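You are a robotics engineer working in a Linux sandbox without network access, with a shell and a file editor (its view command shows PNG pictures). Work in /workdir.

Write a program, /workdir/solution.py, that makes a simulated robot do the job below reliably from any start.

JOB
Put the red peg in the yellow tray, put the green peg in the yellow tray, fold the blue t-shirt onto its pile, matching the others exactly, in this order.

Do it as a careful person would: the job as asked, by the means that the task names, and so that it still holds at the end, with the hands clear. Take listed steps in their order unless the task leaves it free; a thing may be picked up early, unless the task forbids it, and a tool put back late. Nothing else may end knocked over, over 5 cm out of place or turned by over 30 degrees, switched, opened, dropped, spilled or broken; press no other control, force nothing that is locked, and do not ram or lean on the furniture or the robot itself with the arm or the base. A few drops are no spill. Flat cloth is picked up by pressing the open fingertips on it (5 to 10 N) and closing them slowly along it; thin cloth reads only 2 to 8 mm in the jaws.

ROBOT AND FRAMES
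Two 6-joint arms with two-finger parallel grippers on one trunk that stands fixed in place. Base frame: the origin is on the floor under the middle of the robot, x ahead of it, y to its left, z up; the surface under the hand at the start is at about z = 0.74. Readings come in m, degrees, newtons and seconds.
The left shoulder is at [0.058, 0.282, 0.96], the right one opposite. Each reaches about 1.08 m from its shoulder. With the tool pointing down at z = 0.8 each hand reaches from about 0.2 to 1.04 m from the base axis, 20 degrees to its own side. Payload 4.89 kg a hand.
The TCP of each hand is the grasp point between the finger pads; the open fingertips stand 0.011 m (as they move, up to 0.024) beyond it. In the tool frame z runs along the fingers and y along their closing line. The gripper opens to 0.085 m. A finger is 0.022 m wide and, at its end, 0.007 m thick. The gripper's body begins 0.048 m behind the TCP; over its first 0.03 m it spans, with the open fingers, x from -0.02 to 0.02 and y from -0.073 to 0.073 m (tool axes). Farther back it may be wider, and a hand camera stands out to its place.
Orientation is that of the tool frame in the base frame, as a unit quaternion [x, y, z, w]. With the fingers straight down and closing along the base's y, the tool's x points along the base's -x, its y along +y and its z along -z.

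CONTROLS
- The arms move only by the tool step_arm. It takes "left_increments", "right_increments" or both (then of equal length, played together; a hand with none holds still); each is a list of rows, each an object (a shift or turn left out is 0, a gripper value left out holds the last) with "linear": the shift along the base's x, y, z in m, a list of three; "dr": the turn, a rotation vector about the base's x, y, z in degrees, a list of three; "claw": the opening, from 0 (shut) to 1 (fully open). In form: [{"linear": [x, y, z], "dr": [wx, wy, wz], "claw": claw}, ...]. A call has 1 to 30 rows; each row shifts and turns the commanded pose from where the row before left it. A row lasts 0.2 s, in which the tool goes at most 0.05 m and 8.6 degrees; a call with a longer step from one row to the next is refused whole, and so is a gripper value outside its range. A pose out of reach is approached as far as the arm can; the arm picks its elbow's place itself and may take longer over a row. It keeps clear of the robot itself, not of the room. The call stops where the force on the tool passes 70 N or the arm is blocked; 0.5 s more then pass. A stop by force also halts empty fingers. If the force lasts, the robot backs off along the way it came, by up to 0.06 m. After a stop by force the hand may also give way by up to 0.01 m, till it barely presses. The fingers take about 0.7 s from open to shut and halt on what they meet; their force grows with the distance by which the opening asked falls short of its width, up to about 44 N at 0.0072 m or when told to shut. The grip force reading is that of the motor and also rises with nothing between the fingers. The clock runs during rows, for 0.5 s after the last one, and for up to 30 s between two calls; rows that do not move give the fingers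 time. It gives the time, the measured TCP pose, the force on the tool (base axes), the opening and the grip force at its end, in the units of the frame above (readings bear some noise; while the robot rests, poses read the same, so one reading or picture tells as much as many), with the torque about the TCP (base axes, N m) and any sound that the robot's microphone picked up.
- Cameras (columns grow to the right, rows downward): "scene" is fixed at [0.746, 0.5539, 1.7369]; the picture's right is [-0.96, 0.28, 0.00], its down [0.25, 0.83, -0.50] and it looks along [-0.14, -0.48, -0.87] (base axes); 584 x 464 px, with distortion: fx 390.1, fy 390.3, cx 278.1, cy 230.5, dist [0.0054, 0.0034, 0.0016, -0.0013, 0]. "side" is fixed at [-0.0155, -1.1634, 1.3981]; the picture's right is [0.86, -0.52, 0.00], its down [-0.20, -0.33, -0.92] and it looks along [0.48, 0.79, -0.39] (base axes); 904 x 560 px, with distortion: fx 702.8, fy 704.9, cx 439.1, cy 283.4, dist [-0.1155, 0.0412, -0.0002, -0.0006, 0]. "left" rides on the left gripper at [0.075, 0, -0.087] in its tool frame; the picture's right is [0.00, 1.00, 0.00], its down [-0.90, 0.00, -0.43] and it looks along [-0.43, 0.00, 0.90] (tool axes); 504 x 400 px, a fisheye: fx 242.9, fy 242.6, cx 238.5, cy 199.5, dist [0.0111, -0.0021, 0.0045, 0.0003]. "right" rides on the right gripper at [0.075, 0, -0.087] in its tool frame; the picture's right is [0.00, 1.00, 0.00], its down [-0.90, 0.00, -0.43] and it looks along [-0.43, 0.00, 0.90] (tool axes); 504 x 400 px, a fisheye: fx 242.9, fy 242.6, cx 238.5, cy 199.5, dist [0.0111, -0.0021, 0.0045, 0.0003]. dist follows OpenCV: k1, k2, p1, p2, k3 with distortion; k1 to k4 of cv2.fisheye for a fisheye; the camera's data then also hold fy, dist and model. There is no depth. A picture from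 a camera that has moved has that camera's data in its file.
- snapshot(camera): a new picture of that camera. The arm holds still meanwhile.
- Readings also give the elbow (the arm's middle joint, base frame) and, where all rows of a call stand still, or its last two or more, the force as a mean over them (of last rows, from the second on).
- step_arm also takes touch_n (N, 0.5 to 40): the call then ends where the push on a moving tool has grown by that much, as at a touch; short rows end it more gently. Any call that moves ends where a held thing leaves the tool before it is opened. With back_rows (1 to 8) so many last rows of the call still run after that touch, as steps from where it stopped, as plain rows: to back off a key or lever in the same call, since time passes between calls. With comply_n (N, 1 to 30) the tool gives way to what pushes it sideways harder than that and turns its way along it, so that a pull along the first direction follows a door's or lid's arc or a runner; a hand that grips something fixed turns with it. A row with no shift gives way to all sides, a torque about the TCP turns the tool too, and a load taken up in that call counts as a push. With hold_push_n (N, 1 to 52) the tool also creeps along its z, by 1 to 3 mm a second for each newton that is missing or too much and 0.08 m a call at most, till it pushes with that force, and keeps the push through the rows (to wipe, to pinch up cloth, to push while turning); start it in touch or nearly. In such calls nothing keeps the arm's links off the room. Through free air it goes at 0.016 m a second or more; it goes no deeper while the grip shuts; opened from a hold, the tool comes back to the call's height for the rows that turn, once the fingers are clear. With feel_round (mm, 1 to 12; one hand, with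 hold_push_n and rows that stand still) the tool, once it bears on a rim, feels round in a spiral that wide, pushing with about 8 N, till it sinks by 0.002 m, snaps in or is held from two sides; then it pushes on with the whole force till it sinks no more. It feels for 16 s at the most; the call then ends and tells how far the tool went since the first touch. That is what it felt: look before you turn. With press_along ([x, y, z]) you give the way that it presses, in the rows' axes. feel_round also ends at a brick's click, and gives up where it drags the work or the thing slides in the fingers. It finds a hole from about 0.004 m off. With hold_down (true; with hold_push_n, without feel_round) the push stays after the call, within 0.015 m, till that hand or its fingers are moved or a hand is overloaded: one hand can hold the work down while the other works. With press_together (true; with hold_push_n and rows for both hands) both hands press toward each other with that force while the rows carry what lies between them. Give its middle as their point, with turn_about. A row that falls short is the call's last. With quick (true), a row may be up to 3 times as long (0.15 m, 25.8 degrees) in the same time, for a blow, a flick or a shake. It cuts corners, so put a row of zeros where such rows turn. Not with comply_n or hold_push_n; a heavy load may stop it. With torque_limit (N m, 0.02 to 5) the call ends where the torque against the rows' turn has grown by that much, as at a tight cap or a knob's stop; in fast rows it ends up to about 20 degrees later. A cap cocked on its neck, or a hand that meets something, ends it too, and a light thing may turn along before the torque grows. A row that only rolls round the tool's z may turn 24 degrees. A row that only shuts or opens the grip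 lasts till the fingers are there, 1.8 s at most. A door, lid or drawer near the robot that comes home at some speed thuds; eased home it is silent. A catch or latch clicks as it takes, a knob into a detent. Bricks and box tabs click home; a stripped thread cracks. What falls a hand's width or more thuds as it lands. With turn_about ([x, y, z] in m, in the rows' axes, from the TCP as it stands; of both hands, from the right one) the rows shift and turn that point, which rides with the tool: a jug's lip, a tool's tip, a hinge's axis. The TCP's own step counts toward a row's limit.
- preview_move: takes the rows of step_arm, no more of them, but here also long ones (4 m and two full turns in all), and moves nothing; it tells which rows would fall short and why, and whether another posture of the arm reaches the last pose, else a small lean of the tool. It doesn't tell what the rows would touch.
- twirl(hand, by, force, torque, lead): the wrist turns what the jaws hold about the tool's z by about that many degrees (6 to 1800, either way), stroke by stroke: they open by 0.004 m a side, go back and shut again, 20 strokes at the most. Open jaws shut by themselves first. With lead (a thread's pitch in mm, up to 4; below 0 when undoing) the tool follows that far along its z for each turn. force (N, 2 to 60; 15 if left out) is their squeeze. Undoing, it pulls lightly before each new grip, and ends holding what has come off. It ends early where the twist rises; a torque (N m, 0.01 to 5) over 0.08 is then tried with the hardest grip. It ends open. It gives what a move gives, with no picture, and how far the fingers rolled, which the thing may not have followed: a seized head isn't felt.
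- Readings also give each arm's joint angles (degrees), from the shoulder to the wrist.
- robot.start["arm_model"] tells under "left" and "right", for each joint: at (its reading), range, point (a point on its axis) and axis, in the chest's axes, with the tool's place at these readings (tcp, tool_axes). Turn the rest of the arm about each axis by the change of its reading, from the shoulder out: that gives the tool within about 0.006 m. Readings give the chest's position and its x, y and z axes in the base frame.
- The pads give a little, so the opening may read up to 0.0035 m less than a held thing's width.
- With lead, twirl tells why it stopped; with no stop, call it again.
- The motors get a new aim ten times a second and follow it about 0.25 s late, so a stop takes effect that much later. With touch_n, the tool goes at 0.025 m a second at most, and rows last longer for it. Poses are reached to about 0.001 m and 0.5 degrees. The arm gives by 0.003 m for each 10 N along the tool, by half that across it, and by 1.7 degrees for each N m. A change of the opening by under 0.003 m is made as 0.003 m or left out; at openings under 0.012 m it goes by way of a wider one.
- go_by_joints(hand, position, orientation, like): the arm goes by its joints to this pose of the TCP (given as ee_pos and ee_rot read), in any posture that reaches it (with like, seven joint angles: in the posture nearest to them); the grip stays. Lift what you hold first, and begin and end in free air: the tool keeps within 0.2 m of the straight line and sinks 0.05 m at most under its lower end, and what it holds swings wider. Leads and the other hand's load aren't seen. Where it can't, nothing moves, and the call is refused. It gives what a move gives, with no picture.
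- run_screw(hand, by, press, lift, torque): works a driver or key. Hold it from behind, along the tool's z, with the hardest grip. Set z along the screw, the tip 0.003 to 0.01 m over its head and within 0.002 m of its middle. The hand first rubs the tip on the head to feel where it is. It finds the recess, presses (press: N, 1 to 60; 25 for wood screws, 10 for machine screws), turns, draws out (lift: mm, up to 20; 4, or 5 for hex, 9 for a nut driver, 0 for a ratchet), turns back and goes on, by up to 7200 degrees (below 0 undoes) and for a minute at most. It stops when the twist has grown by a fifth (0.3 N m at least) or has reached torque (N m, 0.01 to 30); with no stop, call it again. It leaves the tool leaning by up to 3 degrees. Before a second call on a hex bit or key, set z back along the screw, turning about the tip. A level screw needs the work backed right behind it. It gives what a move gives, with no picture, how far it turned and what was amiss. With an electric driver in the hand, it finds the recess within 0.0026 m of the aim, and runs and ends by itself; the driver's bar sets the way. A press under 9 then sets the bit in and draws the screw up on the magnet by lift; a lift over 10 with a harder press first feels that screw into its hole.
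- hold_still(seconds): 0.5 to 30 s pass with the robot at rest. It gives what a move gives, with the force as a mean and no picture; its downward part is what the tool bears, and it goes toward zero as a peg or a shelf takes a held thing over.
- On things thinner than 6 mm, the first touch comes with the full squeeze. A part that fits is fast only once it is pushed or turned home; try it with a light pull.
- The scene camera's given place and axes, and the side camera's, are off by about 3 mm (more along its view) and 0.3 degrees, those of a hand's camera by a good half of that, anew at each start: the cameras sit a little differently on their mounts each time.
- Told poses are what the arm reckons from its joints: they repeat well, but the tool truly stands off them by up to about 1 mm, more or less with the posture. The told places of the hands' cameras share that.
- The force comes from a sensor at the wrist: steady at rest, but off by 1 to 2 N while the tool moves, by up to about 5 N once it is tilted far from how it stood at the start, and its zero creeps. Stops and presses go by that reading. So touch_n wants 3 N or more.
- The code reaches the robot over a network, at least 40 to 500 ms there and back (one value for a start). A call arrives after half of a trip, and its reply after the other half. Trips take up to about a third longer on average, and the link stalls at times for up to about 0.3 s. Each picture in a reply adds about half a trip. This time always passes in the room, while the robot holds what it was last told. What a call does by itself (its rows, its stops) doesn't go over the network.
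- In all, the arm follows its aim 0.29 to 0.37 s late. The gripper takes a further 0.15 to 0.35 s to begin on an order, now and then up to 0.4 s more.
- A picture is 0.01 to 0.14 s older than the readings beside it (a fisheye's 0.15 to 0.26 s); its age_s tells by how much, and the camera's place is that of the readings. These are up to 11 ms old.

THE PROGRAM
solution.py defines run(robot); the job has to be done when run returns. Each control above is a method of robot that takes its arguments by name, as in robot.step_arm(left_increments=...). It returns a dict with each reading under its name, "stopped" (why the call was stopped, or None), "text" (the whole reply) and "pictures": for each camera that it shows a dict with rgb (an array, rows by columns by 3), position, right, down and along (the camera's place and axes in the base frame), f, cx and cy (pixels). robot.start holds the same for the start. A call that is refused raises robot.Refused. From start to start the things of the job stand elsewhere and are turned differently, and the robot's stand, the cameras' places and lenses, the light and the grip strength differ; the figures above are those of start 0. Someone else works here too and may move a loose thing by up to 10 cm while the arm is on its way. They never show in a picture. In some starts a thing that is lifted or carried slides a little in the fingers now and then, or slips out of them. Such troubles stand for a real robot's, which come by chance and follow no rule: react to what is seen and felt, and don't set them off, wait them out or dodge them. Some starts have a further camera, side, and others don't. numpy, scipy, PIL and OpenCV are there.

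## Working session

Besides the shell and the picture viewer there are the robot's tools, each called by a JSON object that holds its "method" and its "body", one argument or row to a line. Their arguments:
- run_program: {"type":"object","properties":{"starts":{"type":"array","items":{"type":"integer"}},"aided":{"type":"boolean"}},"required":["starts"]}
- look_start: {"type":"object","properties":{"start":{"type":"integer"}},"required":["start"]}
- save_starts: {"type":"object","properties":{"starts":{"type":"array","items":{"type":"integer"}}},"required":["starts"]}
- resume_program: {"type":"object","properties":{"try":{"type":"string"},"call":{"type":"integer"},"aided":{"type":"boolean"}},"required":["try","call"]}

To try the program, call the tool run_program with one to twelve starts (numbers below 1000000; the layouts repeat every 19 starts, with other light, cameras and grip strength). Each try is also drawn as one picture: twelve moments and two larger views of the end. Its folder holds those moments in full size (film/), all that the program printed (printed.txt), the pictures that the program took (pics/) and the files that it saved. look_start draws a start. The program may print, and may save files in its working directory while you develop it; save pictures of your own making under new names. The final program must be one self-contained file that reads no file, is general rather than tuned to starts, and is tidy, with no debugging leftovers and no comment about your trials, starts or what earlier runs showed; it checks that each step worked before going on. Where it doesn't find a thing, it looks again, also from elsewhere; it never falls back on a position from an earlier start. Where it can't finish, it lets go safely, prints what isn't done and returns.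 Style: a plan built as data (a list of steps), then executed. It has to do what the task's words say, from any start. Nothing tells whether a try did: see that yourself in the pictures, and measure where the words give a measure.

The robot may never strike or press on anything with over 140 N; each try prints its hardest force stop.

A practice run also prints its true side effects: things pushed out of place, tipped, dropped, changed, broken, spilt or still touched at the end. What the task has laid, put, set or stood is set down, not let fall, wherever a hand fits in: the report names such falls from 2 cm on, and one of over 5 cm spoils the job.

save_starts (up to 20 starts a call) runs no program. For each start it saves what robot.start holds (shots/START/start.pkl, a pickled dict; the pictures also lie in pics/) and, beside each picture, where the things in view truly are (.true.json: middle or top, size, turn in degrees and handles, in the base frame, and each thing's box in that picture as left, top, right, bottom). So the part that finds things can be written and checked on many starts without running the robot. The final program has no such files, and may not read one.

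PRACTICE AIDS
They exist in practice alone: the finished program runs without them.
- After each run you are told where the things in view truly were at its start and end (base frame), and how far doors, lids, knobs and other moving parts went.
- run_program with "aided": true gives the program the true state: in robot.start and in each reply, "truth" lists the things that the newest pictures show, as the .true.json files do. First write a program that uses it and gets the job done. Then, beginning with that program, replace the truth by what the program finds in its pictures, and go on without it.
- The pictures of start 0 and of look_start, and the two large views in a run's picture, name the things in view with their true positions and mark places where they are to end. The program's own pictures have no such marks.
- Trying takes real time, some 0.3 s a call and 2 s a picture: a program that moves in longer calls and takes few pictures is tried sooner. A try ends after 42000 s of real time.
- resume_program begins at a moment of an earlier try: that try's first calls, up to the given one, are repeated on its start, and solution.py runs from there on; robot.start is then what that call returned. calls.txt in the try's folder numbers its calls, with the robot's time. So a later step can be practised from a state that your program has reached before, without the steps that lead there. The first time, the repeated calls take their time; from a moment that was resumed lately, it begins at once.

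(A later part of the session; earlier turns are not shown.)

{"method": "run_program", "body": {
  "starts": [1013,1016,1021,1009,1007,1019,1008,1010,1014,1015,1018,1020],
  "aided": true
}}

```text
start 1013: the program ran to its end; ended at 186 s after 92 calls; force stops 0; side effects: red peg was let fall 4 cm into its place; picture: runs/036_start1013/film.png
truly, at the start (base frame, m): red peg middle [0.74, 0.283, 0.748], turned 111.0 degrees; peg tray top [0.88, -0.49, 0.744], turned -90.0 degrees; green peg middle [0.548, 0.339, 0.748], turned 91.0 degrees; blue t-shirt middle [0.641, -0.023, 0.749], its own corners (two of the hem, then the upper outer ends) [[0.661, -0.052, 0.767], [0.652, 0.073, 0.75], [0.662, -0.139, 0.771], [0.735, 0.278, 0.761]], the middle of its top edge [0.786, -0.1, 0.742], 44% lying open; folded blue t-shirt middle [0.612, -0.467, 0.769], turned -92.0 degrees; folded blue t-shirt middle [0.628, -0.479, 0.749], turned -95.0 degrees
truly, at the end (base frame, m): red peg middle [0.888, -0.455, 0.752], turned -169.0 degrees; peg tray top [0.88, -0.49, 0.744], turned -90.0 degrees; green peg middle [0.878, -0.515, 0.752], turned -178.0 degrees; blue t-shirt middle [0.641, -0.023, 0.749], its own corners (two of the hem, then the upper outer ends) [[0.656, -0.05, 0.767], [0.651, 0.073, 0.75], [0.662, -0.139, 0.771], [0.745, 0.282, 0.744]], the middle of its top edge [0.786, -0.1, 0.742], 44% lying open; yellow tray middle [0.88, -0.49, 0.755], turned -90.0 degrees; folded blue t-shirt middle [0.612, -0.467, 0.769], turned -92.0 degrees; folded blue t-shirt middle [0.628, -0.479, 0.749], turned -95.0 degrees

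start 1016: the program ran to its end; ended at 131 s after 73 calls; force stops 0; side effects: none; picture: runs/036_start1016/film.png
truly, at the start (base frame, m): red peg middle [0.679, 0.383, 0.748], turned 59.0 degrees; peg tray top [0.83, -0.49, 0.744], turned -90.0 degrees; green peg middle [0.528, 0.368, 0.748], turned 20.0 degrees; blue t-shirt middle [0.555, -0.041, 0.749], its own corners (two of the hem, then the upper outer ends) [[0.582, -0.063, 0.767], [0.537, 0.054, 0.75], [0.61, -0.146, 0.771], [0.562, 0.282, 0.741]], the middle of its top edge [0.715, -0.071, 0.742], 44% lying open; folded blue t-shirt middle [0.56, -0.519, 0.769], turned -87.0 degrees; folded blue t-shirt middle [0.577, -0.522, 0.749], turned -89.0 degrees
truly, at the end (base frame, m): red peg middle [0.84, -0.451, 0.752], turned -20.0 degrees; peg tray top [0.83, -0.49, 0.744], turned -90.0 degrees; green peg middle [0.832, -0.518, 0.752], turned 0.0 degrees; blue t-shirt middle [0.555, -0.041, 0.749], its own corners (two of the hem, then the upper outer ends) [[0.588, -0.057, 0.767], [0.537, 0.053, 0.75], [0.61, -0.146, 0.771], [0.562, 0.282, 0.741]], the middle of its top edge [0.715, -0.071, 0.742], 44% lying open; yellow tray middle [0.83, -0.49, 0.755], turned -90.0 degrees; folded blue t-shirt middle [0.56, -0.519, 0.769], turned -87.0 degrees; folded blue t-shirt middle [0.577, -0.522, 0.749], turned -89.0 degrees

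start 1021: the program ran to its end; ended at 338 s after 224 calls; force stops 0; side effects: none; picture: runs/036_start1021/film.png
truly, at the start (base frame, m): red peg middle [0.818, 0.352, 0.748], turned -67.0 degrees; peg tray top [0.93, -0.59, 0.744], turned -90.0 degrees; green peg middle [0.791, 0.211, 0.748], turned 152.0 degrees; blue t-shirt middle [0.671, -0.157, 0.749], its own corners (two of the hem, then the upper outer ends) [[0.697, -0.18, 0.767], [0.657, -0.062, 0.75], [0.721, -0.264, 0.771], [0.693, 0.165, 0.741]], the middle of its top edge [0.829, -0.195, 0.742], 44% lying open; folded blue t-shirt middle [0.664, -0.576, 0.769], turned -88.0 degrees
truly, at the end (base frame, m): red peg middle [0.93, -0.616, 0.752], turned 0.0 degrees; peg tray top [0.93, -0.59, 0.744], turned -90.0 degrees; green peg middle [0.928, -0.57, 0.752], turned -179.0 degrees; blue t-shirt middle [0.671, -0.157, 0.749], its own corners (two of the hem, then the upper outer ends) [[0.69, -0.181, 0.763], [0.657, -0.062, 0.75], [0.721, -0.264, 0.771], [0.693, 0.165, 0.741]], the middle of its top edge [0.829, -0.195, 0.742], 44% lying open; yellow tray middle [0.93, -0.59, 0.755], turned -90.0 degrees; folded blue t-shirt middle [0.664, -0.576, 0.769], turned -88.0 degrees; folded blue t-shirt middle [0.682, -0.582, 0.749], turned -91.0 degrees

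start 1009: the program ran to its end; ended at 149 s after 88 calls; force stops 0; side effects: green peg was let fall 3 cm into its place; picture: runs/036_start1009/film.png
truly, at the start (base frame, m): red peg middle [0.622, 0.29, 0.748], turned -162.0 degrees; peg tray top [0.83, -0.54, 0.744], turned -90.0 degrees; green peg middle [0.883, 0.214, 0.748], turned -105.0 degrees; blue t-shirt middle [0.601, -0.088, 0.749], its own corners (two of the hem, then the upper outer ends) [[0.623, -0.114, 0.767], [0.602, 0.009, 0.75], [0.634, -0.201, 0.771], [0.672, 0.227, 0.741]], the middle of its top edge [0.751, -0.149, 0.742], 43% lying open; folded blue t-shirt middle [0.56, -0.574, 0.769], turned -86.0 degrees
truly, at the end (base frame, m): red peg middle [0.841, -0.526, 0.752], turned 163.0 degrees; peg tray top [0.83, -0.54, 0.744], turned -90.0 degrees; green peg middle [0.833, -0.495, 0.752], turned 176.0 degrees; blue t-shirt middle [0.601, -0.088, 0.749], its own corners (two of the hem, then the upper outer ends) [[0.623, -0.114, 0.767], [0.602, 0.009, 0.75], [0.634, -0.201, 0.771], [0.672, 0.227, 0.741]], the middle of its top edge [0.751, -0.149, 0.742], 43% lying open; yellow tray middle [0.83, -0.54, 0.755], turned -90.0 degrees; folded blue t-shirt middle [0.56, -0.574, 0.769], turned -86.0 degrees; folded blue t-shirt middle [0.576, -0.578, 0.749], turned -89.0 degrees

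start 1007: the program ran to its end; ended at 207 s after 129 calls; force stops 0; side effects: red peg was let fall 3 cm into its place; picture: runs/036_start1007/film.png
truly, at the start (base frame, m): red peg middle [0.707, 0.401, 0.748], turned 88.0 degrees; peg tray top [0.78, -0.44, 0.744], turned -90.0 degrees; green peg middle [0.77, 0.426, 0.748], turned 123.0 degrees; blue t-shirt middle [0.582, 0.017, 0.749], its own corners (two of the hem, then the upper outer ends) [[0.611, -0.001, 0.767], [0.553, 0.109, 0.75], [0.649, -0.08, 0.771], [0.55, 0.338, 0.741]], the middle of its top edge [0.744, 0.006, 0.742], 43% lying open; yellow tray middle [0.78, -0.44, 0.755], turned -90.0 degrees; folded blue t-shirt middle [0.514, -0.444, 0.769], turned -88.0 degrees; folded blue t-shirt middle [0.532, -0.449, 0.749], turned -91.0 degrees
truly, at the end (base frame, m): red peg middle [0.788, -0.448, 0.752], turned -30.0 degrees; peg tray top [0.78, -0.441, 0.744], turned -90.0 degrees; green peg middle [0.798, -0.421, 0.752], turned 146.0 degrees; blue t-shirt middle [0.582, 0.017, 0.749], its own corners (two of the hem, then the upper outer ends) [[0.611, -0.001, 0.767], [0.553, 0.109, 0.75], [0.649, -0.08, 0.771], [0.55, 0.338, 0.741]], the middle of its top edge [0.744, 0.006, 0.742], 43% lying open; yellow tray middle [0.78, -0.441, 0.755], turned -90.0 degrees; folded blue t-shirt middle [0.514, -0.444, 0.769], turned -88.0 degrees; folded blue t-shirt middle [0.532, -0.449, 0.749], turned -91.0 degrees

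start 1019: the program ran to its end; ended at 159 s after 100 calls; force stops 0; side effects: none; picture: runs/036_start1019/film.png
truly, at the start (base frame, m): red peg middle [0.496, 0.402, 0.748], turned 129.0 degrees; peg tray top [0.78, -0.44, 0.744], turned -90.0 degrees; green peg middle [0.67, 0.395, 0.748], turned 140.0 degrees; blue t-shirt middle [0.521, -0.007, 0.749], its own corners (two of the hem, then the upper outer ends) [[0.547, -0.03, 0.767], [0.507, 0.088, 0.75], [0.571, -0.114, 0.771], [0.543, 0.315, 0.741]], the middle of its top edge [0.679, -0.045, 0.742], 44% lying open; folded blue t-shirt middle [0.508, -0.448, 0.769], turned -90.0 degrees; folded blue t-shirt middle [0.525, -0.456, 0.749], turned -93.0 degrees
truly, at the end (base frame, m): red peg middle [0.785, -0.421, 0.752], turned 146.0 degrees; peg tray top [0.78, -0.441, 0.744], turned -90.0 degrees; green peg middle [0.775, -0.47, 0.752], turned -177.0 degrees; blue t-shirt middle [0.521, -0.007, 0.749], its own corners (two of the hem, then the upper outer ends) [[0.547, -0.03, 0.767], [0.507, 0.088, 0.75], [0.571, -0.114, 0.771], [0.543, 0.315, 0.741]], the middle of its top edge [0.679, -0.045, 0.742], 44% lying open; yellow tray middle [0.78, -0.441, 0.755], turned -90.0 degrees; folded blue t-shirt middle [0.508, -0.448, 0.769], turned -90.0 degrees; folded blue t-shirt middle [0.525, -0.456, 0.749], turned -93.0 degrees

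start 1008: the program ran to its end; ended at 380 s after 257 calls; force stops 0; side effects: green peg was let fall 4 cm into its place; picture: runs/036_start1008/film.png
truly, at the start (base frame, m): red peg middle [0.635, 0.483, 0.748], turned 136.0 degrees; peg tray top [0.73, -0.39, 0.744], turned -90.0 degrees; green peg middle [0.414, 0.593, 0.748], turned 102.0 degrees; blue t-shirt middle [0.478, 0.073, 0.749], its own corners (two of the hem, then the upper outer ends) [[0.502, 0.048, 0.767], [0.474, 0.169, 0.75], [0.518, -0.038, 0.771], [0.531, 0.392, 0.741]], the middle of its top edge [0.633, 0.021, 0.742], 44% lying open
truly, at the end (base frame, m): red peg middle [0.706, -0.365, 0.752], turned 130.0 degrees; peg tray top [0.721, -0.392, 0.744], turned -92.0 degrees; green peg middle [0.758, -0.291, 0.748], turned -168.0 degrees; blue t-shirt middle [0.478, 0.073, 0.749], its own corners (two of the hem, then the upper outer ends) [[0.502, 0.048, 0.767], [0.474, 0.169, 0.75], [0.518, -0.038, 0.771], [0.531, 0.392, 0.741]], the middle of its top edge [0.633, 0.021, 0.742], 44% lying open; yellow tray middle [0.721, -0.392, 0.755], turned -92.0 degrees; folded blue t-shirt middle [0.471, -0.409, 0.769], turned -87.0 degrees; folded blue t-shirt middle [0.488, -0.413, 0.749], turned -89.0 degrees
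Could not put the green peg in the tray: the green peg would not go into the tray.
Not done: put the green peg in the tray; spread the shirt; check that it lies flat; fold the first side; check the first fold; fold the second side; check the second fold; fold the shirt in half; check the half fold; slide the shirt within reach; slide the pile within reach; lay the shirt on the pile; slide the pile back; pat the shoulders flat; check the result.

start 1010: the program ran to its end; ended at 96 s after 61 calls; force stops 0; side effects: red peg was let fall 4 cm into its place; green peg was let fall 2 cm into its place; picture: runs/036_start1010/film.png
truly, at the start (base frame, m): red peg middle [0.677, 0.299, 0.748], turned 116.0 degrees; peg tray top [0.78, -0.49, 0.744], turned -90.0 degrees; green peg middle [0.838, 0.257, 0.748], turned 95.0 degrees; blue t-shirt middle [0.521, -0.057, 0.749], its own corners (two of the hem, then the upper outer ends) [[0.547, -0.08, 0.767], [0.507, 0.038, 0.75], [0.571, -0.164, 0.771], [0.543, 0.265, 0.741]], the middle of its top edge [0.679, -0.095, 0.742], 44% lying open; folded blue t-shirt middle [0.522, -0.486, 0.769], turned -89.0 degrees; folded blue t-shirt middle [0.54, -0.493, 0.749], turned -91.0 degrees; yellow tray middle [0.78, -0.49, 0.755], turned -90.0 degrees
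truly, at the end (base frame, m): red peg middle [0.778, -0.464, 0.752], turned -162.0 degrees; peg tray top [0.78, -0.49, 0.744], turned -90.0 degrees; green peg middle [0.776, -0.49, 0.752], turned -173.0 degrees; blue t-shirt middle [0.521, -0.057, 0.749], its own corners (two of the hem, then the upper outer ends) [[0.547, -0.08, 0.767], [0.507, 0.038, 0.75], [0.571, -0.164, 0.771], [0.543, 0.265, 0.741]], the middle of its top edge [0.679, -0.095, 0.742], 44% lying open; yellow tray middle [0.78, -0.49, 0.755], turned -90.0 degrees; folded blue t-shirt middle [0.522, -0.486, 0.769], turned -89.0 degrees; folded blue t-shirt middle [0.54, -0.493, 0.749], turned -91.0 degrees

start 1014: the program ran to its end; ended at 181 s after 92 calls; force stops 0; side effects: none; picture: runs/036_start1014/film.png
truly, at the start (base frame, m): red peg middle [0.708, 0.305, 0.748], turned 26.0 degrees; peg tray top [0.83, -0.54, 0.744], turned -90.0 degrees; green peg middle [0.868, 0.243, 0.748], turned -21.0 degrees; blue t-shirt middle [0.571, -0.107, 0.749], its own corners (two of the hem, then the upper outer ends) [[0.597, -0.13, 0.767], [0.557, -0.012, 0.75], [0.621, -0.214, 0.771], [0.593, 0.215, 0.741]], the middle of its top edge [0.729, -0.145, 0.742], 44% lying open; folded blue t-shirt middle [0.569, -0.564, 0.769], turned -89.0 degrees; folded blue t-shirt middle [0.587, -0.571, 0.749], turned -92.0 degrees; yellow tray middle [0.83, -0.54, 0.755], turned -90.0 degrees
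truly, at the end (base frame, m): red peg middle [0.829, -0.563, 0.752], turned 0.0 degrees; peg tray top [0.829, -0.54, 0.744], turned -90.0 degrees; green peg middle [0.832, -0.517, 0.752], turned 0.0 degrees; blue t-shirt middle [0.571, -0.107, 0.749], its own corners (two of the hem, then the upper outer ends) [[0.601, -0.128, 0.767], [0.557, -0.012, 0.75], [0.621, -0.214, 0.771], [0.593, 0.215, 0.741]], the middle of its top edge [0.729, -0.145, 0.742], 44% lying open; yellow tray middle [0.829, -0.54, 0.755], turned -90.0 degrees; folded blue t-shirt middle [0.569, -0.564, 0.769], turned -89.0 degrees; folded blue t-shirt middle [0.587, -0.571, 0.749], turned -92.0 degrees

start 1015: the program ran to its end; ended at 267 s after 135 calls; force stops 0; side effects: none; picture: runs/036_start1015/film.png
truly, at the start (base frame, m): red peg middle [0.882, 0.234, 0.748], turned -48.0 degrees; peg tray top [0.83, -0.54, 0.744], turned -90.0 degrees; green peg middle [0.742, 0.202, 0.748], turned -61.0 degrees; blue t-shirt middle [0.569, -0.093, 0.749], its own corners (two of the hem, then the upper outer ends) [[0.593, -0.117, 0.767], [0.56, 0.003, 0.75], [0.614, -0.202, 0.771], [0.606, 0.228, 0.741]], the middle of its top edge [0.725, -0.138, 0.742], 44% lying open; folded blue t-shirt middle [0.564, -0.543, 0.769], turned -86.0 degrees; folded blue t-shirt middle [0.581, -0.546, 0.749], turned -89.0 degrees
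truly, at the end (base frame, m): red peg middle [0.847, -0.514, 0.752], turned 46.0 degrees; peg tray top [0.83, -0.54, 0.744], turned -90.0 degrees; green peg middle [0.83, -0.566, 0.752], turned 2.0 degrees; blue t-shirt middle [0.569, -0.093, 0.749], its own corners (two of the hem, then the upper outer ends) [[0.593, -0.117, 0.767], [0.56, 0.003, 0.75], [0.614, -0.202, 0.771], [0.606, 0.228, 0.741]], the middle of its top edge [0.725, -0.138, 0.742], 44% lying open; yellow tray middle [0.83, -0.54, 0.755], turned -90.0 degrees; folded blue t-shirt middle [0.564, -0.543, 0.769], turned -86.0 degrees; folded blue t-shirt middle [0.581, -0.546, 0.749], turned -89.0 degrees

start 1018: the program ran to its end; ended at 154 s after 82 calls; force stops 0; side effects: none; picture: runs/036_start1018/film.png
truly, at the start (base frame, m): red peg middle [0.466, 0.327, 0.748], turned 95.0 degrees; peg tray top [0.78, -0.49, 0.744], turned -90.0 degrees; green peg middle [0.744, 0.33, 0.748], turned 52.0 degrees; blue t-shirt middle [0.568, -0.033, 0.749], its own corners (two of the hem, then the upper outer ends) [[0.589, -0.06, 0.767], [0.571, 0.063, 0.75], [0.598, -0.147, 0.771], [0.646, 0.28, 0.741]], the middle of its top edge [0.717, -0.098, 0.742], 43% lying open
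truly, at the end (base frame, m): red peg middle [0.782, -0.512, 0.752], turned 179.0 degrees; peg tray top [0.78, -0.49, 0.744], turned -90.0 degrees; green peg middle [0.778, -0.467, 0.752], turned 1.0 degrees; blue t-shirt middle [0.568, -0.033, 0.749], its own corners (two of the hem, then the upper outer ends) [[0.59, -0.06, 0.767], [0.571, 0.063, 0.75], [0.598, -0.147, 0.771], [0.646, 0.28, 0.741]], the middle of its top edge [0.717, -0.098, 0.742], 44% lying open; yellow tray middle [0.78, -0.49, 0.755], turned -90.0 degrees; folded blue t-shirt middle [0.513, -0.527, 0.769], turned -89.0 degrees; folded blue t-shirt middle [0.531, -0.534, 0.749], turned -92.0 degrees

start 1020: the program ran to its end; ended at 241 s after 151 calls; force stops 0; side effects: none; picture: runs/036_start1020/film.png
truly, at the start (base frame, m): red peg middle [0.645, 0.343, 0.748], turned 84.0 degrees; peg tray top [0.83, -0.59, 0.744], turned -90.0 degrees; green peg middle [0.756, 0.233, 0.748], turned 161.0 degrees; blue t-shirt middle [0.54, -0.15, 0.749], its own corners (two of the hem, then the upper outer ends) [[0.564, -0.174, 0.767], [0.531, -0.054, 0.75], [0.585, -0.259, 0.771], [0.577, 0.171, 0.741]], the middle of its top edge [0.696, -0.195, 0.742], 44% lying open; folded blue t-shirt middle [0.572, -0.586, 0.769], turned -89.0 degrees; folded blue t-shirt middle [0.59, -0.593, 0.749], turned -91.0 degrees
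truly, at the end (base frame, m): red peg middle [0.838, -0.564, 0.752], turned -10.0 degrees; peg tray top [0.83, -0.597, 0.744], turned -91.0 degrees; green peg middle [0.826, -0.625, 0.752], turned -178.0 degrees; blue t-shirt middle [0.54, -0.15, 0.749], its own corners (two of the hem, then the upper outer ends) [[0.564, -0.174, 0.767], [0.531, -0.054, 0.75], [0.585, -0.259, 0.771], [0.577, 0.171, 0.741]], the middle of its top edge [0.696, -0.195, 0.742], 44% lying open; yellow tray middle [0.83, -0.597, 0.755], turned -91.0 degrees; folded blue t-shirt middle [0.572, -0.586, 0.769], turned -89.0 degrees; folded blue t-shirt middle [0.59, -0.593, 0.749], turned -91.0 degrees
```

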